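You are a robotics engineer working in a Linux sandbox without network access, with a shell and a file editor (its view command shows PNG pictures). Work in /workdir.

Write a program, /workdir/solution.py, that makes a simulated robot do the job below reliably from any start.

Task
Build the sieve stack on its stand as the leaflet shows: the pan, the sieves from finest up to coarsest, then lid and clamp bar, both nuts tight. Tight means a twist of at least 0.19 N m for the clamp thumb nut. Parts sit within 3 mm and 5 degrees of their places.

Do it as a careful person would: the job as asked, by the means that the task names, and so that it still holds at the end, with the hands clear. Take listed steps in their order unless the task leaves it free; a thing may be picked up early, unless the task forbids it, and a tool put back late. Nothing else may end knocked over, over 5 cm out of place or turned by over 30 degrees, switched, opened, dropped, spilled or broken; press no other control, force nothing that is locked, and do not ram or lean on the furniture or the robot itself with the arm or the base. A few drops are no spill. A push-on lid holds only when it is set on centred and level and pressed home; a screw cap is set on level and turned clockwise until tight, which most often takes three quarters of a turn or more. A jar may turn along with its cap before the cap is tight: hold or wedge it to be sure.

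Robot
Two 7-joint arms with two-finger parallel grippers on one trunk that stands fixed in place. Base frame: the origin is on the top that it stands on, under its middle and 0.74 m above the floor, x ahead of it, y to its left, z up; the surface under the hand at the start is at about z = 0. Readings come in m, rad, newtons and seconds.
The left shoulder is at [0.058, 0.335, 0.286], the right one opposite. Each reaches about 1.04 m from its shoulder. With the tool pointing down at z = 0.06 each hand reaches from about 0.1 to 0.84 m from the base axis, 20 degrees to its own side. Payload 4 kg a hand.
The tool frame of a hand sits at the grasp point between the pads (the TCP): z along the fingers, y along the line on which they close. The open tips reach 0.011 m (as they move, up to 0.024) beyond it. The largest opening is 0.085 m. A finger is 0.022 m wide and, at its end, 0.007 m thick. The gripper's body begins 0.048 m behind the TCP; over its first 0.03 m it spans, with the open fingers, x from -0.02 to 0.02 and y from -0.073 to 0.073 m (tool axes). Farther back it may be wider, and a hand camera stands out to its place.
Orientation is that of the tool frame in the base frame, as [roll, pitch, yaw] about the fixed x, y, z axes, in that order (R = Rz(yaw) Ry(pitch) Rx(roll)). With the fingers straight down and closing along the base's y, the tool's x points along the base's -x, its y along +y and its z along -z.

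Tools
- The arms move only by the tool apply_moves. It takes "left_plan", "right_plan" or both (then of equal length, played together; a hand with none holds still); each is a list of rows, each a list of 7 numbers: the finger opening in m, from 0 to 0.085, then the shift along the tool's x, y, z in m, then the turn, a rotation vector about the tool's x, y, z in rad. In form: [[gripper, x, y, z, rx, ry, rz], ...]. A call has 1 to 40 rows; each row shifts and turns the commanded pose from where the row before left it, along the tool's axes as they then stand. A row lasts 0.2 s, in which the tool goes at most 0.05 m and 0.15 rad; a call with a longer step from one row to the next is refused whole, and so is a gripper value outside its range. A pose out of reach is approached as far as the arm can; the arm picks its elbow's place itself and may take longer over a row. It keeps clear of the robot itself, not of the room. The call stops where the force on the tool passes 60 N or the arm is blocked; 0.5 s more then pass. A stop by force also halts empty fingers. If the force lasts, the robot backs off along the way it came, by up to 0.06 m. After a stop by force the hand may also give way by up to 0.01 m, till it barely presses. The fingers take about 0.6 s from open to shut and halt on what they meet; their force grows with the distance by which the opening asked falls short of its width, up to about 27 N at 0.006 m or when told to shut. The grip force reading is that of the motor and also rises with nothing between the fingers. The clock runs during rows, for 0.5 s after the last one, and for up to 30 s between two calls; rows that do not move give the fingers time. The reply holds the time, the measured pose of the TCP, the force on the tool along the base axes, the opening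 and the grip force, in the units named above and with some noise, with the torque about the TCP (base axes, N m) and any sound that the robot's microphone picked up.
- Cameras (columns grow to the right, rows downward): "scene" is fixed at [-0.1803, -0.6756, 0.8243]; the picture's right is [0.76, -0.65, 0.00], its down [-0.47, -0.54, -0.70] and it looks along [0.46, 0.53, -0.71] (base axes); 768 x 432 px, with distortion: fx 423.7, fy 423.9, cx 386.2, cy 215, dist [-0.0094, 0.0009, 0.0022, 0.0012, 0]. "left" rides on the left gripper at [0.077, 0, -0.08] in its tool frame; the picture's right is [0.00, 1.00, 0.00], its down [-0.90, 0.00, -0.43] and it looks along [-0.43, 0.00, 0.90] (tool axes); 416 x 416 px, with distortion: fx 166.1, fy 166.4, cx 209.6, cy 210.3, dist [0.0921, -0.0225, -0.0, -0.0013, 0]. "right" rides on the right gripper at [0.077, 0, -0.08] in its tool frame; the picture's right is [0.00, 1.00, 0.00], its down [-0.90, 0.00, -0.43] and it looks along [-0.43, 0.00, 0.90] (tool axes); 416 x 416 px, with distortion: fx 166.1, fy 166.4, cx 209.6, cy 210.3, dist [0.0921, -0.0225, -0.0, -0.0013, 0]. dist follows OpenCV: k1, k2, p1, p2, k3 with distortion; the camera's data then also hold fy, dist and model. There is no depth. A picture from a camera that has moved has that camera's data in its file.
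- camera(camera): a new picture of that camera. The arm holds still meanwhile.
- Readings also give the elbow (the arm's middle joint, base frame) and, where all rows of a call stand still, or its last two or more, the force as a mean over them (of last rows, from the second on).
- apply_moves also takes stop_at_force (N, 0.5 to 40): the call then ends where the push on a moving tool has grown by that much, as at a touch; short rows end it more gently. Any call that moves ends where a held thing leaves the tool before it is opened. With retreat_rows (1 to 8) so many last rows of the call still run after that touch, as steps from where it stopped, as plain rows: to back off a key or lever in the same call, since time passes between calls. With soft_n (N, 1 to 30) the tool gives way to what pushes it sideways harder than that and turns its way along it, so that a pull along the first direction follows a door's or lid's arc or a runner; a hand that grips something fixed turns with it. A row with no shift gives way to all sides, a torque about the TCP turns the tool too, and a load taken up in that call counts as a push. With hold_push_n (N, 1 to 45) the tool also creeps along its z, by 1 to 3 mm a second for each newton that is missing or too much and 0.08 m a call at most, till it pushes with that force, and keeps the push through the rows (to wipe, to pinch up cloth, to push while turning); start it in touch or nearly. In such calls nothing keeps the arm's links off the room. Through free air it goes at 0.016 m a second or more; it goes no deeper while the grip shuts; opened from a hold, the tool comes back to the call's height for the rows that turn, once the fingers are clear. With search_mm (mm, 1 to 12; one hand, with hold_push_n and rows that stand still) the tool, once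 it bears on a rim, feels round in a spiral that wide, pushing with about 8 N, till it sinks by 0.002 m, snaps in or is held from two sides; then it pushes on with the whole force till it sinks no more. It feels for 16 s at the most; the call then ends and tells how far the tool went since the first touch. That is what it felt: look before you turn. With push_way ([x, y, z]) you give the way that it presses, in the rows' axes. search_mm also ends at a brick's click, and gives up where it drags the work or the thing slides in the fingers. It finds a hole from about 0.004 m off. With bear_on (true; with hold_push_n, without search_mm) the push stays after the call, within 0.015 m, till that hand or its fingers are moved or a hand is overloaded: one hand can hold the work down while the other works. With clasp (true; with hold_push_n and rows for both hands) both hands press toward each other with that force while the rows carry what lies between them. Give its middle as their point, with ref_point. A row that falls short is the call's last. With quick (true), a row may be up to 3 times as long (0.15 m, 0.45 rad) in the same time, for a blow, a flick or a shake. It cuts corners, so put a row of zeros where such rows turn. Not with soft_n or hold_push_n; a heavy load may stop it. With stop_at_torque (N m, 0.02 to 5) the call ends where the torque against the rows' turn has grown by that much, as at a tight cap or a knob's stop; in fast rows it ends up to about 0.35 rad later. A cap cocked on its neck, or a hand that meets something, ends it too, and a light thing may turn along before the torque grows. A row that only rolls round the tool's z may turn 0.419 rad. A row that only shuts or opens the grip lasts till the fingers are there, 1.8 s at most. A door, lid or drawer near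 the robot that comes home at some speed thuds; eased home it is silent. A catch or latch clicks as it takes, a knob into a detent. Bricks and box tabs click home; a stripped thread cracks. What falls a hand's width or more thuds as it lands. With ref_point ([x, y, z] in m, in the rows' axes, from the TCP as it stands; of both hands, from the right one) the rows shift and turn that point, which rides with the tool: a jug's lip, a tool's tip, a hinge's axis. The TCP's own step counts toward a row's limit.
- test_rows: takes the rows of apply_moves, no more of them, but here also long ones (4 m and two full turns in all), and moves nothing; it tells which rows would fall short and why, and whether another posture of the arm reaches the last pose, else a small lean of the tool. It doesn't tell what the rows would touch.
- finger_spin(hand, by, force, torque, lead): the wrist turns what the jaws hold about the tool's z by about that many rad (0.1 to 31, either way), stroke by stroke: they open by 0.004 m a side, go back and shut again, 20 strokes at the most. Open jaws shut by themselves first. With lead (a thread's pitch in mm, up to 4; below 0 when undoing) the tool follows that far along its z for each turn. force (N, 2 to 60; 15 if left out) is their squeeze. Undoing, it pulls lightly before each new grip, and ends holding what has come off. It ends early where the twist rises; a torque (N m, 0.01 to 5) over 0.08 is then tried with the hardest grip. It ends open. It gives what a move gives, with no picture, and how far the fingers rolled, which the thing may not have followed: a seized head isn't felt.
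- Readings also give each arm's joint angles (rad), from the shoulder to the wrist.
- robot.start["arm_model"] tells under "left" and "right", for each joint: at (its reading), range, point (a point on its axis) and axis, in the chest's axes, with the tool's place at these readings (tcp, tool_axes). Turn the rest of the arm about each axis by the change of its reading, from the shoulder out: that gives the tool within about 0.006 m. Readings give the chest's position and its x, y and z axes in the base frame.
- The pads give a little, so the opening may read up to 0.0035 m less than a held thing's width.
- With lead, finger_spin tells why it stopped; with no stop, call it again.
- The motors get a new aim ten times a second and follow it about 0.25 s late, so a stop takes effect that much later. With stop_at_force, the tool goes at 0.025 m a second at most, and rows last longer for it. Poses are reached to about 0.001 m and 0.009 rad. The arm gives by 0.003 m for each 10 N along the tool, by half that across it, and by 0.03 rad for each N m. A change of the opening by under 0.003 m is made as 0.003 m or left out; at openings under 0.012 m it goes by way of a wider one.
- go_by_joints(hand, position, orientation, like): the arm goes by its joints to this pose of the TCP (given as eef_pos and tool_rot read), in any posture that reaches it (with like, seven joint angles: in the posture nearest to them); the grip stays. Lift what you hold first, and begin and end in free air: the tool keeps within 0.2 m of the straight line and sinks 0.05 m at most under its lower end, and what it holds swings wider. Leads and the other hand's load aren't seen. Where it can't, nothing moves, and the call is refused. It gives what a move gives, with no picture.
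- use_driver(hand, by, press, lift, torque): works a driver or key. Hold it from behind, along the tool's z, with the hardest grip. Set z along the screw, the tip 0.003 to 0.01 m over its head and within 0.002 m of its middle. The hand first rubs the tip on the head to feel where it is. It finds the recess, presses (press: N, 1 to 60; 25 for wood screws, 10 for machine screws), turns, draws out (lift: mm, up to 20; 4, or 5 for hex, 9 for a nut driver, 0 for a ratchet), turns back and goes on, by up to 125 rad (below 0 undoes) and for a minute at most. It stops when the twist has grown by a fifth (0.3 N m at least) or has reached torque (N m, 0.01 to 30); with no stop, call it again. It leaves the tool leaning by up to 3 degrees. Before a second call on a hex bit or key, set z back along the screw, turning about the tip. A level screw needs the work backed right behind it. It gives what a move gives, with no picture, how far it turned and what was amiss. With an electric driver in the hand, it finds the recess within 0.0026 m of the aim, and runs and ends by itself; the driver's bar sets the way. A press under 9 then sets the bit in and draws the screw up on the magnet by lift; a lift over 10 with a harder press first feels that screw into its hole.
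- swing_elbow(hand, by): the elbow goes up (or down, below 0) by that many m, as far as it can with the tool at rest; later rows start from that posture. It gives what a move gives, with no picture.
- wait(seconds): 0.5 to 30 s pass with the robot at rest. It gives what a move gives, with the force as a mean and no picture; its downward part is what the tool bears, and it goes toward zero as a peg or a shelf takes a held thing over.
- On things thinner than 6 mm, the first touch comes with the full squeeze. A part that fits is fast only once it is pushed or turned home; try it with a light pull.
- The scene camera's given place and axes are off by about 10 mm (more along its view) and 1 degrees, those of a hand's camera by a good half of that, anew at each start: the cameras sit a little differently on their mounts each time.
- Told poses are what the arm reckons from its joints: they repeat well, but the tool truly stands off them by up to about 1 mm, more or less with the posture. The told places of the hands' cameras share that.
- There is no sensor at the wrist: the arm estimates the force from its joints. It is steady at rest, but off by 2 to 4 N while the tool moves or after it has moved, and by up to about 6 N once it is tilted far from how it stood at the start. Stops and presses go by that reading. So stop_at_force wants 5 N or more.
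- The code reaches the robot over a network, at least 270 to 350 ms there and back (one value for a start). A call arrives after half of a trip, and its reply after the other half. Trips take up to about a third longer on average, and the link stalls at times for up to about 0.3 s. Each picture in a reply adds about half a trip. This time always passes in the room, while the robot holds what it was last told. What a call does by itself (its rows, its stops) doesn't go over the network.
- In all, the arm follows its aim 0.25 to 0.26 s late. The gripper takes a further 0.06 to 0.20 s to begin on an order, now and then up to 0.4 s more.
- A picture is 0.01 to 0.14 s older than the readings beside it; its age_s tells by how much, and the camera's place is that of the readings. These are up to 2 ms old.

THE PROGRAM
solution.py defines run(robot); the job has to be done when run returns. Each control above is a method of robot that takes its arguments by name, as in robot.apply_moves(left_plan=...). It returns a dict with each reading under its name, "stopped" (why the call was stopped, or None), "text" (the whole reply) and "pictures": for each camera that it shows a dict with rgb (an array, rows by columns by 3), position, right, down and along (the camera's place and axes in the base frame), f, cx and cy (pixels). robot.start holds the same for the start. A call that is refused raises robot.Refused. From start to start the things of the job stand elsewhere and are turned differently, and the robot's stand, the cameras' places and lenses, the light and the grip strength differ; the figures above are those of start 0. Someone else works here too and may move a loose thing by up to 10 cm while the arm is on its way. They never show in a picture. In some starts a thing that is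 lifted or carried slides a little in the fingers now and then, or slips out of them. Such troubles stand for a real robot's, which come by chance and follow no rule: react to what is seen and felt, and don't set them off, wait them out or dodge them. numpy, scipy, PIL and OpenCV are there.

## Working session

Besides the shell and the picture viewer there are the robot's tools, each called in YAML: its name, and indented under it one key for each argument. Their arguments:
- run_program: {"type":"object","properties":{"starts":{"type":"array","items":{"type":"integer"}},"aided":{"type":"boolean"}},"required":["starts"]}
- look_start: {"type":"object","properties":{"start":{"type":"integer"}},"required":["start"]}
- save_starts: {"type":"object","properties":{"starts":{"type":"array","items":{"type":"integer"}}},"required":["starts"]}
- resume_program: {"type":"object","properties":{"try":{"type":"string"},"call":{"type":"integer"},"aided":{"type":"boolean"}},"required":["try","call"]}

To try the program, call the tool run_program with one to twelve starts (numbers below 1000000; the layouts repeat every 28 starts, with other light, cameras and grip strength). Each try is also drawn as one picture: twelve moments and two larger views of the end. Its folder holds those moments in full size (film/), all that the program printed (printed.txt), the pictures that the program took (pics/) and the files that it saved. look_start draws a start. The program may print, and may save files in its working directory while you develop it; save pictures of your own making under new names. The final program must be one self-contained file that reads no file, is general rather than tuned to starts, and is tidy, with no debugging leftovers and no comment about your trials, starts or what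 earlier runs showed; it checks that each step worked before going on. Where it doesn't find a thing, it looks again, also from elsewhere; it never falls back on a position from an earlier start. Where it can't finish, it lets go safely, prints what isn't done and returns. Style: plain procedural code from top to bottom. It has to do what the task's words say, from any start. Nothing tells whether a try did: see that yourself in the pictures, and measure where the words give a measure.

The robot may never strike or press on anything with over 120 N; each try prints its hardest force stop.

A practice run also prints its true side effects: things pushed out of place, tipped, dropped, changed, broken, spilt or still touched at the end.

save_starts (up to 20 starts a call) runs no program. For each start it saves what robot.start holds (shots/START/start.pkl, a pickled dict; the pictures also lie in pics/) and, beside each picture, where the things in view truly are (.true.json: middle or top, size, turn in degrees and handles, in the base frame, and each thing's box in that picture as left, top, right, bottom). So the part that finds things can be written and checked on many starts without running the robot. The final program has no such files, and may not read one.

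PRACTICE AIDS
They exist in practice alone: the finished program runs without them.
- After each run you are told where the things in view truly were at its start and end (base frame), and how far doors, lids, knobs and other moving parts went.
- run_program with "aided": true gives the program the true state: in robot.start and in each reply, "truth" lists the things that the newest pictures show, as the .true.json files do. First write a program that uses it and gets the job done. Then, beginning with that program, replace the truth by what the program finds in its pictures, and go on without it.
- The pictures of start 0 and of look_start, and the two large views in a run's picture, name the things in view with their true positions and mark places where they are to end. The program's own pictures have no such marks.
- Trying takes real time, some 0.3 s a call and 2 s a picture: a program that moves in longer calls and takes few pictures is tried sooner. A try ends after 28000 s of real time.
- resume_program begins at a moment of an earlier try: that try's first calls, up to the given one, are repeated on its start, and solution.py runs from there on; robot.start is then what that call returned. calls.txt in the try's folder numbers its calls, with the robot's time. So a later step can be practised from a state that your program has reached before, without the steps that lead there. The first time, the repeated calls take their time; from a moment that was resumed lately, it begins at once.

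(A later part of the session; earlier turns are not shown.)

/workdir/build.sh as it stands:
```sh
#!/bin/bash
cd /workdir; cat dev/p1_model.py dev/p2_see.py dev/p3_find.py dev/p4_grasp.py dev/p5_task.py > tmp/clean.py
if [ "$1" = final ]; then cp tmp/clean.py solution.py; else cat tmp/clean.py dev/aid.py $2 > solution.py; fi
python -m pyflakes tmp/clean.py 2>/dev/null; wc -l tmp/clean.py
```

```bash
cd /workdir; ./build.sh final; wc -l solution.py; sed -n 1,420p solution.py
```

```text
1847 tmp/clean.py
1847 solution.py
"""Builds the sieve stack on its stand: pan, sieves from fine to coarse, lid, clamp bar and both nuts."""
from itertools import product

import cv2
import numpy as np
from scipy.ndimage import distance_transform_edt, gaussian_filter1d, map_coordinates
from scipy.optimize import least_squares, linear_sum_assignment, minimize
from scipy.sparse.csgraph import dijkstra
from scipy.spatial.transform import Rotation

# ------------------------------------------------------------------ the parts (m)

SIEVES = ["purple", "yellow", "blue", "orange", "black", "green", "white", "red"]  # leaflet: finest first
RINGS = ["pan"] + SIEVES
NUTS = ["first nut", "second nut"]
ORDER = RINGS + ["lid", "bar"] + NUTS

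RING_OUT, RING_IN, RING_TOP, RING_STEP = 0.053, 0.050, 0.027, 0.020
PLATE_TOP, SEAT_TOP, SEAT_OUT, SEAT_IN = 0.014, 0.018, 0.058, 0.051
ROD_SPAN, ROD_TOP, THREAD_TOP, THREAD_PITCH = 0.088, 0.234, 0.222, 0.00125
LID_TOP, BAR_TOP, NUT_TOP, NUT_OUT = 0.010, 0.012, 0.016, 0.013
TWIST, LEAST_TWIST = 0.3, 0.22  # N m, with a reserve over the 0.19 asked for
TALL = 0.27  # height assumed for whatever else stands on the table

# Outline of each kind as a prism: half length, half width, corner radius, height.
OUTLINE = {"ring": (0, 0, RING_OUT, RING_TOP), "lid": (0, 0, RING_OUT, 0.032), "nut": (0, 0, NUT_OUT, NUT_TOP),
           "bar": (0.104, 0.018, 0, BAR_TOP), "stand": (0.105, 0.07, 0, SEAT_TOP)}

# ------------------------------------------------------------------ the robot (m, rad)

HANDS = ("left", "right")
SHOULDER = {"left": np.array([0.06, 0.33, 0.2858]), "right": np.array([0.06, -0.33, 0.2858])}
SIGNS = {"left": np.array([-1, 1, 1, 1, 1, 1, 1.0]), "right": np.array([1, 1, -1, 1, -1, 1, -1.0])}
UPPER_ARM, FOREARM, WRIST_TO_TCP = 0.4208, 0.3143, 0.3095
JOINT_LOW = np.array([-2.85, -2.05, -2.8, 0.3, -2.8, -1.95, -2.65])  # ranges, less a reserve
JOINT_HIGH = np.array([2.85, 2.05, 2.8, 2.47, 2.8, 1.97, 2.65])
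JOINT_COST = np.array([1, 1, 0.6, 0.8, 0.5, 0.6, 0.25])
PARKED = np.array([0, -0.12, 0, 0.95, 0, 1.45, 0])
FINGER_TIP = 0.024
UP, LEVEL = np.array([0, 0, 1.0]), np.eye(3)

# Spheres (x, y, z, radius) that cover the hand in its tool frame, and the trunk in the base frame.
PALM = np.array([[0, 0, -0.075, 0.03], [0, 0, -0.105, 0.04], [0, 0, -0.14, 0.04], [0, 0, -0.175, 0.045],
                 [0, 0, -0.215, 0.048], [0, 0, -0.26, 0.052], [-0.036, 0, -0.10, 0.025], [0.055, 0, -0.10, 0.02],
                 [0.082, 0, -0.097, 0.025], [0.052, 0.028, -0.152, 0.022], [0.052, -0.028, -0.152, 0.022]])
MAST = np.array([[-0.16 * t, 0, 0.1 + 0.62 * t, 0.028] for t in np.linspace(0, 1, 22)]
                + [[-0.16, 0, 0.77, 0.04], [-0.12, 0, 0.84, 0.09]])
# Prisms: x, y, yaw, half length, half width, corner radius, bottom, top.
TRUNK = [[-0.016, 0, 0, 0.096, 0.033, 0, 0.07, 0.112], [0, 0, 0, 0, 0, 0.046, 0, 0.08]]

# ------------------------------------------------------------------ the map of the table

CELL = 0.0025
GRID = np.stack(np.meshgrid(np.arange(-0.5, 1.3, CELL), np.arange(-1.0, 1.0, CELL)), -1).astype(np.float32)

state = {}   # the robot, its last readings, the camera corrections and the map
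things = {}  # name -> kind, pos (middle of the underside), yaw, and the tilt of one that rests on others
rng = np.random.default_rng(1)


# ------------------------------------------------------------------ kinematics

def turn(axis, angle):
    """Rotation matrices about one coordinate axis."""
    i, j = (axis + 1) % 3, (axis + 2) % 3
    rot = np.zeros(np.shape(angle) + (3, 3))
    rot[..., axis, axis] = 1
    rot[..., i, i] = rot[..., j, j] = np.cos(angle)
    rot[..., j, i] = np.sin(angle)
    rot[..., i, j] = -np.sin(angle)
    return rot


def wrap(angle, period=2 * np.pi):
    return (angle + period / 2) % period - period / 2


def norm(vectors):
    return np.sqrt(np.einsum("...i,...i", vectors, vectors))


def yaw_of(axes):
    return np.arctan2(axes[1, 0], axes[0, 0])


def pointing_down(yaw, lean=0.0):
    """Tool axes with the camera's side toward yaw, leaning about the closing line."""
    return turn(2, yaw) @ turn(0, np.pi) @ turn(1, lean)


def forward(hand, joints):
    """Elbow, wrist, TCP and tool axes for joint angles."""
    q = np.moveaxis(joints * SIGNS[hand], -1, 0)
    rot = turn(2, q[0]) @ turn(1, q[1])
    elbow = SHOULDER[hand] + UPPER_ARM * rot[..., 2]
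    rot = rot @ turn(2, q[2]) @ turn(1, q[3])
    wrist = elbow + FOREARM * rot[..., 2]
    rot = rot @ turn(2, q[4]) @ turn(1, q[5]) @ turn(2, q[6] + np.pi)
    return elbow, wrist, wrist + WRIST_TO_TCP * rot[..., 2], rot


def inverse(hand, pos, rot, swivel):
    """Joint angles for tool poses, the elbow swung from upright by swivel; NaN where out of reach."""
    reach = pos - WRIST_TO_TCP * rot[..., 2] - SHOULDER[hand]
    length = norm(reach)[..., None]
    way = reach / length
    above = UP - way[..., 2:] * way
    above /= norm(above)[..., None]
    along = np.minimum((length ** 2 + UPPER_ARM ** 2 - FOREARM ** 2) / (2 * length), UPPER_ARM)
    swivel = np.asarray(swivel)[..., None]
    elbow = along * way + np.sqrt(UPPER_ARM ** 2 - along ** 2) * (np.cos(swivel) * above
                                                                 + np.sin(swivel) * np.cross(above, way))
    ahead = np.where(np.einsum("...i,...i", elbow[..., :2], way[..., :2]) < 0, -1, 1)
    q1 = np.arctan2(ahead * elbow[..., 1], ahead * elbow[..., 0])
    q2 = ahead * np.arccos(elbow[..., 2] / UPPER_ARM)
    frame = turn(2, q1) @ turn(1, q2)
    fore = np.einsum("...ji,...j->...i", frame, reach - elbow)
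    q3 = np.arctan2(fore[..., 1], fore[..., 0])
    q4 = np.arccos(np.clip((length[..., 0] ** 2 - UPPER_ARM ** 2 - FOREARM ** 2) / (2 * UPPER_ARM * FOREARM), -1, 1))
    rest = np.swapaxes(frame @ turn(2, q3) @ turn(1, q4), -1, -2) @ rot
    q5, q6 = np.arctan2(rest[..., 1, 2], rest[..., 0, 2]), np.arccos(np.clip(rest[..., 2, 2], -1, 1))
    joints = np.stack([q1, q2, q3, q4, q5, q6, np.arctan2(-rest[..., 2, 1], rest[..., 2, 0])], -1) * SIGNS[hand]
    joints[((joints < JOINT_LOW) | (joints > JOINT_HIGH)).any(-1)] = np.nan
    return joints


def reading(hand, name):
    return np.array(state["reading"][f"{hand}_{name}"], float)


def read_pose(hand):
    return reading(hand, "eef_pos"), Rotation.from_euler("xyz", reading(hand, "tool_rot")).as_matrix()


def tool_pose(hand):
    """Where the tool is: by the camera's place if it hasn't moved since a picture, else by the readings."""
    return state["pictured"].get(hand) or read_pose(hand)


def posture(hand):
    """The arm's joint angles, trimmed so that the simple arm model gives the measured tool pose."""
    joints = reading(hand, "joint angles")
    pos, rot = tool_pose(hand)
    for _ in range(3):
        _, _, trial_pos, trial_rot = forward(hand, joints + np.vstack([np.zeros(7), 1e-4 * np.eye(7)]))
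        miss = np.hstack([trial_pos - pos, 0.3 * Rotation.from_matrix(trial_rot @ rot.T).as_rotvec()])
        joints = joints - np.linalg.lstsq((miss[1:] - miss[0]).T / 1e-4, miss[0], rcond=0.02)[0]
    return joints


# ------------------------------------------------------------------ free space

def hand_spheres(opening):
    """Spheres over the hand in its tool frame."""
    half, tip = opening / 2, FINGER_TIP - 0.007
    finger = np.array([[0.005, half + 0.003, tip, 0.007], [-0.005, half + 0.003, tip, 0.007],
                       [0, half + 0.006, -0.005, 0.014], [0, 0.7 * half + 0.022, -0.026, 0.018],
                       [0, 0.25 * half + 0.044, -0.05, 0.021], [0, 0.048, -0.076, 0.024]])
    return np.vstack([finger, finger * [1, -1, 1, 1], PALM])


def load_spheres(kind, offset, axes):
    """Spheres over a held part that lies at offset and axes in the tool frame."""
    if kind == "bar":
        local, radius = np.linspace([-0.09, 0, 0.006], [0.09, 0, 0.006], 9), 0.021
    elif kind == "nut":
        local, radius = np.array([[0, 0, 0.008]]), 0.014
    else:
        local, radius = turn(2, np.arange(12) * np.pi / 6) @ [0.04, 0, 0.0135], 0.017
    return np.c_[offset + local @ axes.T, np.full(len(local), radius)]


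def arm_spheres(hand, joints, in_tool):
    """Centres and radii of spheres over the arm, followed by those given in the tool frame."""
    elbow, wrist, pos, rot = (part[..., None, :] for part in forward(hand, joints))
    links = [SHOULDER[hand] + (elbow - SHOULDER[hand]) * np.linspace(0.25, 1, 7)[:, None],
             elbow + (wrist - elbow) * np.linspace(1 / 6, 1, 6)[:, None],
             pos + np.swapaxes(rot[..., 0, :] @ in_tool[:, :3].T, -1, -2)]
    return np.concatenate(links, -2), np.r_[np.full(13, 0.058), in_tool[:, 3]]


def rod_places():
    stand = things["stand"]
    return [stand["pos"] + turn(2, stand["yaw"]) @ [side * ROD_SPAN, 0, 0] for side in (1, -1)]


def top_of(thing):
    half_length, _, radius, height = OUTLINE[thing["kind"]]
    return thing["pos"][2] + height + (half_length + radius) * norm(thing.get("tilt", LEVEL)[:2, 2])


def prisms(leave_out=()):
    """The known things, the rods and the robot's fixed parts as prisms."""
    rows = [[*thing["pos"][:2], thing["yaw"], *OUTLINE[thing["kind"]][:3], 0, top_of(thing)]
            for name, thing in things.items() if name not in leave_out]
    if "stand" in things and "rods" not in leave_out:
        rows += [[*rod[:2], 0, 0, 0, 0.005, 0, ROD_TOP] for rod in rod_places()]
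    return np.array(rows + TRUNK + [[*SHOULDER[hand][:2], 0, 0, 0, 0.062, 0, 0.35] for hand in HANDS])


def solid_distance(beside, above):
    """Distance to an upright solid from the level and the vertical distance to it; negative within it."""
    return np.hypot(np.maximum(beside, 0), np.maximum(above, 0)) + np.minimum(np.maximum(beside, above), 0)


def prism_distance(points, rows):
    """Distance from each point to each prism."""
    x, y, yaw, half_x, half_y, radius, bottom, top = rows.T
    dx, dy, z = points[..., :1] - x, points[..., 1:2] - y, points[..., 2:]
    level = np.hypot(np.maximum(abs(dx * np.cos(yaw) + dy * np.sin(yaw)) - half_x, 0),
                     np.maximum(abs(dy * np.cos(yaw) - dx * np.sin(yaw)) - half_y, 0)) - radius
    return solid_distance(level, np.maximum(z - top, bottom - z))


def map_value(layer, points):
    cells = np.clip(np.rint((points[..., :2] - GRID[0, 0]) / CELL).astype(int), 0, np.array(GRID.shape[1::-1]) - 1)
    return layer[cells[..., 1], cells[..., 0]]


def gaps_around(hand, joints, in_tool, leave_out=(), low=False, alone=False):
    """Per posture, the arm's least gaps to known solids and to what the map rules out, the table included.

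    With low, the fingertips may be at the table. With alone, the other arm is taken to be parked."""
    gaps = np.full((len(joints), 2), -1.0)
    valid = ~np.isnan(joints).any(1)
    centres, radii = arm_spheres(hand, joints[valid], in_tool)
    other = HANDS[hand == "left"]
    others, other_radii = arm_spheres(other, PARKED if alone else reading(other, "joint angles"), hand_spheres(0.085))
    solid = prism_distance(centres, prisms(leave_out))
    solid[:, :4, -2:] = 1
    balls = np.vstack([MAST, np.c_[others, other_radii + 0.03]])
    squared = norm(centres)[..., None] ** 2 - 2 * centres @ balls[:, :3].T + norm(balls[:, :3]) ** 2
    solid = np.minimum(solid.min(-1), (np.sqrt(abs(squared)) - balls[:, 3]).min(-1))
    solid[:, 13:] = np.minimum(solid[:, 13:], (norm(centres[:, 13:, None] - centres[:, None, :5]) - 0.058).min(-1))
    mapped = solid_distance(map_value(state["to_tall"], centres), centres[..., 2] - TALL)
    mapped[:, 4:] = np.minimum(mapped, map_value(state["to_bounds"], centres))[:, 4:]
    mapped = np.minimum(mapped, centres[..., 2] + (0.03 if low else -0.02))
    gaps[valid] = np.c_[(solid - radii).min(-1), (mapped - radii).min(-1)]
    return gaps


def clearance(hand, joints, in_tool, leave_out=(), **options):
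    return gaps_around(hand, joints, in_tool, leave_out, **options).min(1)


# ------------------------------------------------------------------ moving

def tool_shape(hand):
    """Spheres over the hand as it is now, with what it holds."""
    spheres = hand_spheres(max(state["opening"][hand], float(reading(hand, "gripper_width"))))
    held = state["held"]
    if held and held["hand"] == hand:
        spheres = np.vstack([spheres, load_spheres(held["kind"], held["offset"], held["axes"])])
    return spheres


def random_postures(hand, count, heights, lean):
    """Postures all round the shoulder with the tool pointing down, within ranges of height and lean."""
    bearing, radius = rng.uniform(-2.7, 2.7, count), rng.uniform(0.15, 0.75, count)
    pos = np.c_[SHOULDER[hand][:2] + radius[:, None] * np.c_[np.cos(bearing), np.sin(bearing)],
                rng.uniform(*heights, count)]
    rot = pointing_down(rng.uniform(-np.pi, np.pi, count), rng.uniform(*lean, count))
    joints = inverse(hand, pos, rot, rng.normal(0, 0.15, count))
    return joints[~np.isnan(joints).any(1)]


def joint_line(start, end):
    return np.linspace(start, end, int(norm((end - start) * JOINT_COST) / 0.03) + 3)


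def keeps_clear(gaps, margin):
    """Per posture of a move: whether its gaps are over margin, or at least no narrower than they have been."""
    return (gaps > np.minimum(np.maximum.accumulate(gaps), margin) - 0.002).all(1)


def free_move(hand, line, shape, margin):
    """Whether a move keeps its margin, except while it leaves a tight start or enters a tight end."""
    gaps = gaps_around(hand, line, shape)
    return all((keeps_clear(gap, margin) | keeps_clear(gap[::-1], margin)[::-1]).all() for gap in gaps.T[..., None])


def shortest_route(hand, nodes, margin):
    """The shortest chain of free joint moves from the first posture to the second, by way of the others."""
    shape = tool_shape(hand)
    nodes = nodes[(clearance(hand, nodes, shape) > margin) | (np.arange(len(nodes)) < 2)][:260]
    cost = norm((nodes[:, None] - nodes) * JOINT_COST) + 0.1
    if state["held"]:
        height = forward(hand, nodes)[2][:, 2]
        cost *= 1 + 3 * (height[:, None] + height)
    free = set()
    for _ in range(500):
        total, before = dijkstra(cost, indices=0, return_predecessors=True)
        if np.isinf(total[1]):
            break
        route = [1]
        while route[0]:
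            route.insert(0, before[route[0]])
        for a, b in zip(route, route[1:]):
            if (a, b) not in free:
                line = joint_line(nodes[a], nodes[b])
                coarse = line[[*range(0, len(line), 5), -1]]
                if not (free_move(hand, coarse, shape, margin) and free_move(hand, line, shape, margin)):
                    cost[a, b] = cost[b, a] = 0
                    break
                free.add((a, b))
        else:
            return nodes[route]
    return None


def grow_route(hand, ends, margin):
    """Grows a tree of free joint moves from either end till the two meet. Returns the postures on that way."""
    shape, trees = tool_shape(hand), [[ends[:1]], [ends[1:]]]
    far_aims = random_postures(hand, 2000, (0.09, 0.55), (-0.3, 0.3))
    for count in range(1200):
        own, other = trees[count % 2], trees[1 - count % 2]
        close_aim = (own[rng.integers(len(own))][-1] + rng.normal(0, 0.2, 7)).clip(JOINT_LOW, JOINT_HIGH)
        aim = close_aim if rng.random() < 0.5 else rng.choice(far_aims)
        for tree in (own, other):
            branch = tree[np.argmin(norm((np.array([one[-1] for one in tree]) - aim) * JOINT_COST))]
            line = joint_line(branch[-1], aim)[:None if tree is other else 20]
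            gaps = gaps_around(hand, line, shape)
            reached = np.flatnonzero(np.logical_and.accumulate(keeps_clear(gaps, margin)) & (gaps > margin).all(1))
            if not reached.any():
                break
            aim = line[reached[-1]]
            tree.append(np.vstack([branch, aim]))
            if tree is other and reached[-1] == len(line) - 1:
                return np.vstack([own[-1][1:], other[-1][1:-1]])
    return ends[:0]


def find_route(hand, goal):
    """Postures from the present one to goal, with free straight joint moves between them; None if there are none."""
    ends = np.array([posture(hand), goal])
    _, _, pos, rot = forward(hand, ends)
    raised = [inverse(hand, pos + height * UP, rot, 0.0) for height in (0.04, 0.08, 0.14, 0.2, 0.26)]
    drawn_in = [ends + part * (np.array([0, -0.15, 0, 1.6, 0, 1.7, 0]) - ends) * [0, 1, 0, 1, 0, 1, 0]
                for part in (0.3, 0.6, 1)]
    for count, margin in ((150, 0.015), (1200, 0.015), (0, 0.015), (0, 0.009), (0, 0.005), (0, 0.002), (0, 0.002)):
        extra = random_postures(hand, count or 60, (0.09, 0.55), (0, 0))
        extra[:, 6] = rng.uniform(ends[:, 6].min() - 0.6, ends[:, 6].max() + 0.6, len(extra)).clip(-2.6, 2.6)
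        grown = ends[:0] if count else grow_route(hand, ends, margin)
        route = shortest_route(hand, np.vstack([ends, grown, *raised, *drawn_in, extra]), margin)
        if route is not None:
            return route
    return None


def command(control, **arguments):
    """Calls one of the robot's controls and keeps its readings. Returns why it stopped early, if it did."""
    try:
        state["reading"] = getattr(state["robot"], control)(**arguments)
    except state["robot"].Refused as refusal:
        raise RuntimeError(f"{control} was refused: {refusal}")
    state["pictured"] = {}
    return state["reading"]["stopped"]


def check_hold(hand):
    held = state["held"]
    if held and held["hand"] == hand and reading(hand, "gripper_width") < 0.4 * held["width"]:
        raise RuntimeError(f"the {held['name']} slipped out of the fingers")


def travel(hand, goal):
    """Brings the arm to the goal posture, around everything that is known."""
    route = find_route(hand, goal)
    if route is None:
        raise RuntimeError(f"no free way for the {hand} arm")
    for start, end in zip(route, route[1:]):
        steps = int(np.ceil(abs((end - start) * [1, 1, 1, 1, 1, 1, 0.4]).max() / 0.6))
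        for joints in np.linspace(start, end, steps + 1)[1:]:
            _, _, pos, rot = forward(hand, joints)
            stop = command("go_by_joints", hand=hand, position=pos.tolist(), like=joints.tolist(),
                           orientation=Rotation.from_matrix(rot).as_euler("xyz").tolist())
            check_hold(hand)
            if stop:
                raise RuntimeError(f"the {hand} arm was stopped: {stop}")


def move(hand, pos, rot=None, step=0.03, **options):
    """Moves the tool on a straight line. Returns why it stopped early, if it did."""
    start_pos, axes = tool_pose(hand)
    spin = np.zeros(3) if rot is None else Rotation.from_matrix(axes.T @ rot).as_rotvec()
    count = min(38, int(max(norm(pos - start_pos) / step, norm(spin) / 0.1)) + 1)
    rows = []
    for _ in range(count):
        rows.append([state["opening"][hand], *((pos - start_pos) @ axes / count).tolist(), *(spin / count).tolist()])
        axes = axes @ Rotation.from_rotvec(spin / count).as_matrix()
    stop = command("apply_moves", **{f"{hand}_plan": rows}, **options)
    check_hold(hand)
    return stop


def rise(hand, height):
    move(hand, tool_pose(hand)[0] + height * UP)


def set_fingers(hand, opening):
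    """Opens or shuts the fingers. Returns the width at which they halt."""
    state["opening"][hand] = opening
    command("apply_moves", **{f"{hand}_plan": [[opening, 0, 0, 0, 0, 0, 0]]})
    return float(reading(hand, "gripper_width"))


def is_parked(hand):
    return abs(reading(hand, "joint angles") - PARKED).max() < 0.15


def park(hand):
    if not is_parked(hand):
        travel(hand, PARKED)


# ------------------------------------------------------------------ pictures

def camera_pose(view, correction=None):
    """Place of the camera and its axes as rows, with the correction of its mount."""
    shift, spin = np.split(state["correction"][view["hand"]] if correction is None else correction, 2)
```

```bash
cd /workdir; sed -n 420,850p solution.py
```

```text
    shift, spin = np.split(state["correction"][view["hand"]] if correction is None else correction, 2)
    return view["place"] + shift @ view["axes"], Rotation.from_rotvec(spin).as_matrix() @ view["axes"]


def project(view, points, pose=None):
    """Pixels of points. Those behind or far beside the camera come to lie outside the picture."""
    place, axes = camera_pose(view) if pose is None else pose
    local = (points - place.astype(points.dtype)) @ axes.T.astype(points.dtype)
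    depth = np.maximum(local[..., 2], 1e-4)
    x, y = np.clip(local[..., 0] / depth, -9, 9), np.clip(local[..., 1] / depth, -9, 9)
    k1, k2, p1, p2, k3 = view["dist"]
    r2 = np.minimum(x * x + y * y, 3.6)
    gain = 1 + r2 * (k1 + r2 * (k2 + r2 * k3))
    (fx, _, cx), (_, fy, cy), _ = view["lens"].tolist()
    return np.stack([(x * gain + 2 * p1 * x * y + p2 * (r2 + 2 * x * x)) * fx + cx,
                     (y * gain + 2 * p2 * x * y + p1 * (r2 + 2 * y * y)) * fy + cy], -1)


def sample(layer, pixels, method=cv2.INTER_LINEAR):
    flat = pixels.reshape(-1, pixels.shape[-2], 2).astype(np.float32)
    return cv2.remap(layer, flat, None, method).reshape(pixels.shape[:-1] + layer.shape[2:])


def sight_range(view):
    """How far each pixel sees before the robot itself is in the way, 9 m at the most."""
    hand, size = view["hand"], view["rgb"].shape[0]
    place, axes = camera_pose(view)
    pixels = np.stack(np.meshgrid(*[np.arange(2.0, size, 4)] * 2), -1).reshape(-1, 1, 2)
    rays = np.c_[cv2.undistortPoints(pixels, view["lens"], np.array(view["dist"]))[:, 0], np.ones(len(pixels))] @ axes
    rays /= norm(rays)[:, None]
    balls = [MAST, [[x, 0, 0.09, 0.042] for x in np.linspace(-0.09, 0.055, 5)] + [[0, 0, 0.03, 0.048]]]
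    for arm in HANDS:
        spheres = np.c_[arm_spheres(arm, reading(arm, "joint angles"), hand_spheres(0.085))]
        column = [[*SHOULDER[arm][:2], z, 0.055] for z in np.arange(1, 8) * 0.04]
        balls += [spheres[:11] if arm == hand else spheres, column]
    balls = np.vstack(balls)
    ahead = rays @ (balls[:, :3] - place).T
    hit = (ahead > 0) & (norm(balls[:, :3] - place) ** 2 - ahead ** 2 < balls[:, 3] ** 2)
    mask = np.where(hit, ahead, 9).min(1).astype(np.float32).reshape(size // 4, -1).repeat(4, 0).repeat(4, 1)
    half = float(reading(hand, "gripper_width")) / 2
    tip = FINGER_TIP - 0.013 * (half / 0.0425) ** 3
    finger = np.array([[0.012, 0, -0.044], [0.012, 0.6 * half, -0.044], [-0.011, half, tip],
                       [0.012, half, tip], [0.012, half + 0.009, tip], [0.012, half + 0.01, tip - 0.036],
                       [0.012, half + 0.022, tip - 0.036], [0.012, 0.055 + 0.55 * half, -0.06 + 0.3 * half],
                       [0.012, 0.06, -0.075], [0.012, 0, -0.075]])
    pos, rot = view["tool"]
    for side in (1, -1):
        outline = np.rint(project(view, pos + finger * [1, side, 1] @ rot.T)).astype(np.int32)
        cv2.fillPoly(mask, [outline], 0)
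        cv2.polylines(mask, [outline], True, 0, 5 if state["correction"][hand].any() else 25)
    mask[:2] = mask[-2:] = mask[:, :2] = mask[:, -2:] = 0
    return mask


def make_view(hand, picture):
    """A picture with its camera's data, the tool's pose, and which pixels the robot leaves open."""
    axes = Rotation.from_matrix([picture["right"], picture["down"], picture["along"]]).as_matrix()
    place = np.array(picture["position"], float)
    pos, rot = read_pose(hand)
    state["mounts"][hand].append(np.r_[axes @ (pos - place), Rotation.from_matrix(axes @ rot).as_rotvec()])
    mount = np.mean(state["mounts"][hand], 0)
    to_tool, tool_axes = state["mount"][hand] = mount[:3], Rotation.from_rotvec(mount[3:]).as_matrix()
    view = dict(hand=hand, rgb=picture["rgb"].astype(np.float32), place=place, axes=axes,
                tool=(place + to_tool @ axes, axes.T @ tool_axes), dist=[float(k) for k in picture["dist"]],
                lens=np.array([[picture["f"], 0, picture["cx"]], [0, picture["fy"], picture["cy"]], [0, 0, 1.0]]))
    view["range"] = sight_range(view)
    view["open"] = (view["range"] > 8).astype(np.float32)
    view["burnt"] = cv2.erode((view["rgb"].min(-1) > 245).astype(np.float32), np.ones((3, 3)))
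    state["pictured"][hand] = view["tool"]
    return view


def take_picture(hand):
    return make_view(hand, state["robot"].camera(camera=hand)["pictures"][hand])


def tones(rgb):
    """Two colour ratios and the brightness, all as logarithms."""
    red, green, blue = np.moveaxis(np.log(rgb + 6), -1, 0)
    return np.stack([green - red, blue - green, green], -1)


def commonest_tone(view, tone):
    """The tone that a picture shows at most places in front of the robot, a greener one before a grey."""
    pixels = project(view, level_points(np.mgrid[0.1:0.6:0.015, -0.4:0.4:0.015].reshape(2, -1).T, 0))
    shown = sample(tone, pixels)[sample(view["open"], pixels) > 0.99]
    alike = (abs(shown[:, None] - shown) < [0.05, 0.04, 0.8]).all(-1)
    return np.median(shown[alike[np.argmax(np.log(alike.sum(1)) + 5 * shown[:, 0])]], 0)


def table_pixels(view):
    """1 where the picture shows bare table."""
    tone = tones(cv2.GaussianBlur(view["rgb"], (0, 0), 0.8))
    if view["hand"] not in state["table_tone"]:
        state["table_tone"][view["hand"]] = commonest_tone(view, tone)
    usual = state["table_tone"][view["hand"]]
    alike = (view["open"] > 0) & (abs(tone - usual) < [0.1, 0.05, 0.8]).all(-1)
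    view["table_tone"] = np.median(tone[alike], 0) if alike.sum() > 5000 else usual
    off = tone - view["table_tone"]
    return ((abs(off[..., 0] - 0.06) < 0.17) & (abs(off[..., 1]) < 0.08) & (off[..., 2] > -1.2)) * view["open"]


def level_points(places, height):
    return np.concatenate([places, np.full_like(places[..., :1], height)], -1)


def add_to_map(view):
    """Notes where a picture shows bare table, and which places it has looked at."""
    pixels = project(view, level_points(GRID, 0))
    bare = (sample(table_pixels(view), pixels) > 0.7).astype(np.uint8)
    bare = cv2.morphologyEx(bare, cv2.MORPH_OPEN, np.ones((5, 5))) > 0
    distance = norm(level_points(GRID, 0) - view["place"].astype(np.float32))
    state["bare"] |= bare & (distance < 0.9)
    near = (sample(view["open"], pixels) > 0.5) & (distance < 0.66)
    state["looks"] += near * np.where(bare, 9, 1)


def signed_distance(inside):
    """Distance to a region of the map, negative within it."""
    inside = inside.astype(np.uint8)
    return (cv2.distanceTransform(1 - inside, cv2.DIST_L2, 5) - cv2.distanceTransform(inside, cv2.DIST_L2, 5)) * CELL


def update_map():
    """Works out where the arms may go: over the table, and low only where no tall thing may stand."""
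    _, labels, stats, _ = cv2.connectedComponentsWithStats(state["bare"].astype(np.uint8))
    bare = (stats[labels, cv2.CC_STAT_AREA] * CELL ** 2 > 0.02) & (labels > 0)
    table = np.zeros(bare.shape, np.uint8)
    cv2.fillConvexPoly(table, cv2.convexHull(cv2.findNonZero((bare | state["footprint"]).astype(np.uint8))), 1)
    state["to_table"] = signed_distance(table)
    state["to_bounds"] = -state["to_table"]
    for row in prisms():
        bare |= prism_distance(level_points(GRID, row[6]), row[None])[..., 0] < 0.015
    disc = cv2.getStructuringElement(cv2.MORPH_ELLIPSE, (29, 29))
    state["to_tall"] = signed_distance(cv2.morphologyEx((~bare & (table > 0)).astype(np.uint8), cv2.MORPH_OPEN, disc))


def best_outlook(wanted):
    """The hand and posture from which most of the wanted places on the table can be seen."""
    best = []
    for hand in HANDS:
        joints = random_postures(hand, 700, (0.33, 0.48), (-0.1, 0.6))
        joints = joints[clearance(hand, joints, tool_shape(hand)) > 0.03]
        _, _, pos, rot = forward(hand, joints)
        to_tool, tool_axes = state["mount"][hand]
        local = (wanted - pos[:, None]) @ rot @ tool_axes.T + to_tool
        across, down = local[..., 0] / abs(local[..., 2]), local[..., 1] / abs(local[..., 2])
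        count = ((local[..., 2] > 0) & (abs(across) < 1.05) & (abs(down + 0.5) < 0.58) & (norm(local) < 0.62)).sum(1)
        effort = norm((joints - reading(hand, "joint angles")) * JOINT_COST)
        best += [(count[i] / (3 + effort[i]), count[i], hand, joints[i]) for i in range(len(joints))]
    return max(best, key=lambda option: option[0])[1:]


# ------------------------------------------------------------------ fitting outlines to a picture

def circle(radius, height, count=48, at=0.0, faces=0):
    """Edge points as rows: place, direction, and the way that they must face the camera to be seen (or zeros)."""
    out = turn(2, np.arange(count) * 2 * np.pi / count)[..., 0]
    return np.hstack([radius * out + [at, 0, height], np.cross(UP, out), faces * out])


def rectangle(half_x, half_y, height):
    corners = np.array([[1, 1, 1], [-1, 1, 1], [-1, -1, 1], [1, -1, 1]]) * [half_x, half_y, height]
    sides = [np.linspace(a, b, int(norm(b - a) / 0.006) + 2)[1:-1] for a, b in zip(corners, np.roll(corners, 1, 0))]
    return np.vstack([np.hstack([side, np.gradient(side, axis=0) / 0.006, 0 * side]) for side in sides])


def at_both_rods(radius, height, count):
    return np.vstack([circle(radius, height, count, at) for at in (ROD_SPAN, -ROD_SPAN)])


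# Per kind: the edges that place it exactly, and further ones that only help to tell it from a near miss.
EDGES = {
    "ring": (np.vstack([circle(RING_OUT, RING_TOP, 72), circle(RING_IN, RING_TOP, 72)]),
             np.vstack([circle(RING_IN, 0.0095, 72, faces=-1), circle(RING_OUT, 0.007, 72, faces=1)])),
    "lid": (circle(RING_OUT, LID_TOP, 96), circle(0.011, 0.032, 24)),
    "nut": (np.vstack([circle(NUT_OUT, 0.015, 36), circle(0.012, NUT_TOP, 24), circle(0.0047, NUT_TOP, 36)]),
            circle(NUT_OUT, 0.003, 24, faces=1)),
    "bar": (np.vstack([rectangle(0.104, 0.018, BAR_TOP), at_both_rods(0.0046, BAR_TOP, 16),
                       circle(0.012, BAR_TOP, 20)]), np.zeros((0, 9))),
    "stand": (np.vstack([circle(SEAT_OUT, SEAT_TOP, 60), circle(SEAT_IN, SEAT_TOP, 60),
                         rectangle(0.105, 0.07, PLATE_TOP)]), at_both_rods(0.008, 0.02, 12)),
    "rod": (circle(0.0037, ROD_TOP, 32), np.zeros((0, 9)))}


def edge_field(rgb, blur=0.6):
    """The colour gradient as a vector at twice its angle, and its square."""
    smooth = cv2.GaussianBlur(rgb, (0, 0), blur)
    dx, dy = (cv2.Scharr(smooth, cv2.CV_32F, *order) / 32 for order in ((1, 0), (0, 1)))
    xx, xy, yy = (np.einsum("ijk,ijk->ij", a, b) for a, b in ((dx, dx), (dx, dy), (dy, dy)))
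    return np.stack([xx - yy, 2 * xy], -1), (xx + yy)[..., None]


def edge_layer(view, blur):
    """Edges at double size to score a fit on: widened and alike in weight with a blur, sharp without."""
    if "edges" not in view:
        field, square = edge_field(cv2.resize(view["rgb"], None, fx=2, fy=2, interpolation=cv2.INTER_CUBIC), 1.0)
        field *= cv2.resize(np.sign(view["range"]), None, fx=2, fy=2)[..., None]
        view["edges"] = {0: 0.2 * field / (square + 4) ** 0.7, 1: field / (square + 12)}
        state["edged"].append(view)
        if len(state["edged"]) > 2:  # saves memory
            del state["edged"].pop(0)["edges"]
    if blur not in view["edges"]:
        view["edges"][blur] = cv2.GaussianBlur(view["edges"][1], (0, 0), blur)
    return view["edges"][blur]


def edges_in_view(view, edges, pos, axes):
    """For the edge points that face the camera: their arms from pos, pixels, normals' angles, and which show."""
    camera = camera_pose(view)
    arms, along, faces = (edges[:, k:k + 3] @ axes.T for k in (0, 3, 6))
    keep = np.einsum("ij,ij->i", faces, camera[0] - pos - arms) >= 0
    arms, along = arms[keep], along[keep]
    pixels = project(view, pos + arms, camera)
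    tangent = project(view, pos + arms + 1e-4 * along, camera) - pixels
    seen = sample(view["range"], pixels, cv2.INTER_NEAREST) > norm(pos + arms - camera[0])
    return arms, pixels, np.arctan2(tangent[:, 0], -tangent[:, 1]), seen


def edge_score(view, blur, pixels, angle, seen):
    """Mean strength of the picture's edges along each set of pixels."""
    wanted = (np.c_[np.cos(2 * angle), np.sin(2 * angle)] * seen[:, None] / max(seen.sum(), 1)).astype(np.float32)
    return sample(edge_layer(view, blur), 2 * pixels + 0.5).reshape(-1, wanted.size) @ wanted.ravel()


def match_at(view, kind, pos, axes, further=False):
    """How well a kind's edges match the picture's (up to 1), and the share of them that is in view.

    Where the picture is burnt out to white no edge can show, so that counts neither for nor against."""
    _, pixels, angle, seen = edges_in_view(view, np.vstack(EDGES[kind][:1 + further]), pos, axes)
    burnt = sample(view["burnt"], pixels) @ seen / max(seen.sum(), 1)
    return float(edge_score(view, 1, pixels, angle, seen)[0] + 0.4 * burnt) * (seen.mean() > 0.15), seen.mean()


def fit_together(views, kind, pos, axes, play):
    """Shifts and turns a kind's edges onto those of pictures. Each row of play is a likely shift and turn (base axes).

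    Returns the place, the axes, and at the least how well the edges match and what share of them is in view."""
    play = np.array(play, float)
    total = np.zeros(len(play))
    for scale, blur in ((16, 5), (8, 2.5), (4, 1.5), (2, 1), (1, 0), (0.5, 0), (0.25, 0), (0.1, 0)):
        edges, stiffness, sights = np.vstack(EDGES[kind]) if blur else EDGES[kind][0], np.eye(len(play)), []
        for view in views:
            arms, pixels, angle, seen = edges_in_view(view, edges, pos, axes)
            if seen.mean() >= 0.15:
                motions = play[:, None, :3] + np.cross(play[:, None, 3:], arms)
                shifts = 100 * (project(view, pos + arms + 0.01 * motions) - pixels)
                across = (shifts[..., 0] * np.cos(angle) + shifts[..., 1] * np.sin(angle))[:, seen] / (0.6 * scale)
                stiffness += across @ across.T / seen.sum() / len(views)
                sights.append((view, pixels, shifts, angle, seen))
        if not sights:
            break
        spread = np.linalg.cholesky(np.linalg.inv(stiffness))
        trials = rng.normal(size=((400 if blur else 80) * len(play), len(play))) @ spread.T
        trials[0] = 0
        scores = [edge_score(view, blur, pixels + np.tensordot(trials, shifts, 1), angle, seen)
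                  for view, pixels, shifts, angle, seen in sights]
        step = trials[np.argmax(np.mean(scores, 0) - 0.003 * norm(total + trials) ** 2)]
        total += step
        pos, axes = pos + step @ play[:, :3], Rotation.from_rotvec(step @ play[:, 3:]).as_matrix() @ axes
    return pos, axes, *np.min([match_at(view, kind, pos, axes) for view in views], 0)


def fit(view, kind, pos, axes, play):
    return fit_together([view], kind, pos, axes, play)


ASKEW = np.diag([0.004, 0.004, 0.004, 0.06, 0.06, 0.02])  # the play of a part that may lie tilted
LEANING = np.diag([0.008, 0.008, 0.006, 0.12, 0.12, 0.12])  # and that of one whose pose is only guessed


def level_play(shift, yaw=0.0, height=0.0):
    """The play of a part that stays level."""
    rows = np.diag([shift, shift, height, 0, 0, yaw])
    return rows[rows.any(1)]


# ------------------------------------------------------------------ finding the parts

ROUND = RINGS + ["lid", "stand"]
# The colour ratios of each sieve's wall, from grey.
WALL_TONE = {"purple": (-0.19, 0.3), "yellow": (-0.09, -0.48), "blue": (0.24, 0.31), "orange": (-0.36, -0.35),
             "green": (0.37, -0.27), "red": (-0.55, -0.03)}
KERNEL_X, KERNEL_Y = np.meshgrid(*[np.arange(-48, 49) * CELL] * 2)


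def kind_of(name):
    return "ring" if name in RINGS else "nut" if name in NUTS else name


def peaks(score, least, spacing):
    """The cells where score is above least and the highest around."""
    found = np.argwhere((score >= cv2.dilate(score, np.ones((spacing, spacing)))) & (score > least))
    return [tuple(cell) for i, cell in enumerate(found) if not (norm(found[:i] - cell) < spacing / 2).any()]


def mean_under(layer, shape, factor=1):
    return cv2.filter2D(layer, -1, (factor * shape / shape.sum()).astype(np.float32), borderType=cv2.BORDER_CONSTANT)


def guesses(view, table):
    """Kind, rough place and yaw of whatever looks like a part in the picture."""
    near = abs(GRID - view["place"][:2]) < 0.6
    places = GRID[near[:, 0, 1]][:, near[0, :, 0]]
    pixels = project(view, level_points(places, 0.016))
    rgb, clear, bare = sample(view["rgb"], pixels), sample(view["open"], pixels), sample(table, pixels)
    radius, twice = np.hypot(KERNEL_X, KERNEL_Y), 2 * np.arctan2(KERNEL_Y, KERNEL_X)

    field, square = edge_field(np.log(rgb + 30))
    field *= cv2.erode(clear, np.ones((3, 3)))[..., None] / (square + 0.0006)
    band = np.exp(-0.5 * ((radius - RING_OUT) / 0.0022) ** 2)
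    score = mean_under(field[..., 0], band, np.cos(twice)) + mean_under(field[..., 1], band, np.sin(twice))
    found = [("ring", places[cell], 0.0) for cell in peaks(score, 0.42, 48)]

    score = mean_under(clear - bare, radius < 0.012) + mean_under(bare, abs(radius - 0.027) < 0.004)
    found += [("nut", places[cell], 0.0) for cell in peaks(score, 1.5, 16)]

    light = ((clear - bare) * (tones(rgb)[..., 2] > view["table_tone"][2] - 0.2))[::2, ::2]
    yaws, scores = np.arange(24) * np.pi / 24, []
    for yaw in yaws:
        along, across = (abs(KERNEL_X * np.cos(a) + KERNEL_Y * np.sin(a))[::2, ::2] for a in (yaw, yaw + np.pi / 2))
        outside = np.maximum(along - 0.104, across - 0.018)
        scores.append(mean_under(light, outside < -0.003) - mean_under(light, abs(outside - 0.011) < 0.005))
    best = np.argmax(scores, 0)
    return found + [("bar", places[::2, ::2][cell], yaws[best[cell]]) for cell in peaks(np.max(scores, 0), 0.62, 40)]


def share(view, layer, points):
    """Mean of a layer over those of the points that are in view."""
    pixels = project(view, points)
    clear = sample(view["open"], pixels)
    return float((sample(layer, pixels) * clear).sum() / max(clear.sum(), 1))


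def round_misfits(view, table, pos):
    """How little the circle of a ring at pos looks like each of the round parts."""
    tone = tones(view["rgb"]) - view["table_tone"] + [0.17, 0, 0]
    wall = np.vstack([circle(0.0515, RING_TOP), circle(RING_IN, 0.021, faces=-1), circle(RING_OUT, 0.021, faces=1)])
    way = view["place"] - pos - wall[:, :3]
    facing = np.einsum("ij,ij->i", wall[:, 6:], way) >= 0.15 * norm(way) * norm(wall[:, 6:])
    pixels = project(view, pos + wall[facing, :3])
    wall = sample(tone, pixels)[sample(view["open"], pixels) > 0.5]
    colour = np.median(wall[:, :2], 0)
    inside = np.stack(np.meshgrid(*[np.arange(-0.03, 0.0301, 0.0015)] * 2), -1)
    pixels = project(view, pos + level_points(inside, 0.012))
    light, clear = sample(tone, pixels)[..., 2], sample(view["open"], pixels) > 0.99
    if clear.mean() < 0.3:
        return np.ones(len(ROUND))
    floor = np.median(light[clear])
    light[~clear] = floor
    smooth, weight = (cv2.GaussianBlur(layer * clear, (0, 0), 2)[clear] for layer in (light, 1.0))
    grain = abs(light[clear] - smooth / weight)
    dark = np.clip((min(floor, 0) - np.percentile(wall[:, 2], 25) - 0.2) / 0.25, 0, 1)
    knob = np.clip((floor - np.percentile(light[norm(inside) < 0.016], 15) - 0.2) / 0.5, 0, 1)
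    mesh = np.clip(np.log(np.median(grain) / 0.004 + 1e-6) / 1.3, 0, 1)
    plate = np.clip((0.6 - share(view, table, pos + circle(0.068, 0.012)[:, :3])) / 0.25, 0, 1)
    grey = norm(colour) / 0.2
    misfits = {"black": grey + 1 - dark + knob, "white": grey + dark + knob + 1 - mesh,
               "pan": grey + dark + knob + mesh, "lid": grey + 1 - knob, "stand": grey + knob + 2 - 3 * plate}
    for name, usual in WALL_TONE.items():
        usual = np.array(usual)
        misfits[name] = norm(colour - usual * np.clip(colour @ usual / (usual @ usual), 0.6, 2)) / 0.2
    return np.minimum([misfits[name] + plate for name in ROUND], 2)


def sightings(view):
    """The parts that a picture shows on the table."""
    table, found = table_pixels(view), []
    for kind, place, yaw in guesses(view, table):
        play = level_play(0.012, 0.1 * (kind == "bar"))
        pos, axes, match, seen = fit(view, kind, np.r_[place, 0.0], turn(2, yaw), play)
        distance = norm(pos - view["place"])
        if match < 0.55 or seen < 0.6 or distance > 0.75:
            continue
        if kind == "nut":
            within, around = (share(view, table, pos + circle(radius, NUT_TOP)[:, :3]) for radius in (0.009, 0.02))
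            if around - within < 0.5:
                continue
        misfits = np.zeros(1)
        if kind == "ring":
            misfits = round_misfits(view, table, pos)
            best = ROUND[np.argmin(misfits)]
            if best in ("lid", "stand"):
                height = LID_TOP if best == "lid" else SEAT_TOP
                pos = pos + (pos - view["place"]) * [1, 1, 0] * (RING_TOP - height) / (view["place"][2] - RING_TOP)
                yaws = np.arange(12) * np.pi / 12 if best == "stand" else [0]
                play = level_play(0.004, 0.1 * (best == "stand"))
                pos, axes, match, _ = max((fit(view, best, pos, turn(2, yaw), play) for yaw in yaws),
                                          key=lambda result: result[2])
        found.append(dict(kind=kind, pos=pos, yaw=yaw_of(axes), misfits=misfits,
                          weight=(match * seen * view["place"][2] / distance) ** 2 / distance ** 2))
    return found


def identify(found):
    """Gives the parts that still lie about their places from sightings. Returns the names that were seen."""
    groups = []
    for sighting in sorted(found, key=lambda one: -one["weight"]):
        if state["placed"] and norm((sighting["pos"] - things["stand"]["pos"])[:2]) < 0.07:
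            continue
        same = [group for group in groups if group[0]["kind"] == sighting["kind"]
                and norm(group[0]["pos"] - sighting["pos"]) < (0.025 if sighting["kind"] == "nut" else 0.06)]
        (same[0] if same else groups).append(sighting if same else [sighting])
    names = ORDER[len(state["placed"]):] + ["stand"] * (not state["placed"])
    cost = np.full((len(names), len(groups) + len(names)), 1.5)
    for i, name in enumerate(names):
        for j, group in enumerate(groups):
            weights = np.array([one["weight"] for one in group])
            if group[0]["kind"] != ("ring" if name in ROUND else kind_of(name)):
                cost[i, j] = 9
                continue
            misfits = [one["misfits"][ROUND.index(name)] if name in ROUND else 0.5 for one in group]
            away = norm(things[name]["pos"] - group[0]["pos"]) if name in things else 0.05
            cost[i, j] = np.average(misfits, weights=weights ** 2) + 0.5 / (weights.sum() + 0.3) + 2 * min(away, 0.1)
            if name in NUTS and name in things and away > 0.03:
                cost[i, j] = 9
    seen = []
    for i, j in zip(*linear_sum_assignment(cost)):
        if j < len(groups):
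            best = groups[j][0]
            close = [one for one in groups[j] if norm(one["pos"] - best["pos"]) < 0.012]
            pos = np.average([one["pos"] for one in close], 0, [one["weight"] ** 2 for one in close])
            things[names[i]] = dict(kind=kind_of(names[i]), pos=pos, yaw=best["yaw"])
            seen.append(names[i])
    return seen


def look_out(wanted, least=1):
    """Takes a picture from where most of the wanted places show; None if that is fewer than least."""
    count, hand, joints = best_outlook(level_points(GRID[::12, ::12][wanted[::12, ::12]], 0))
    if count < least:
```

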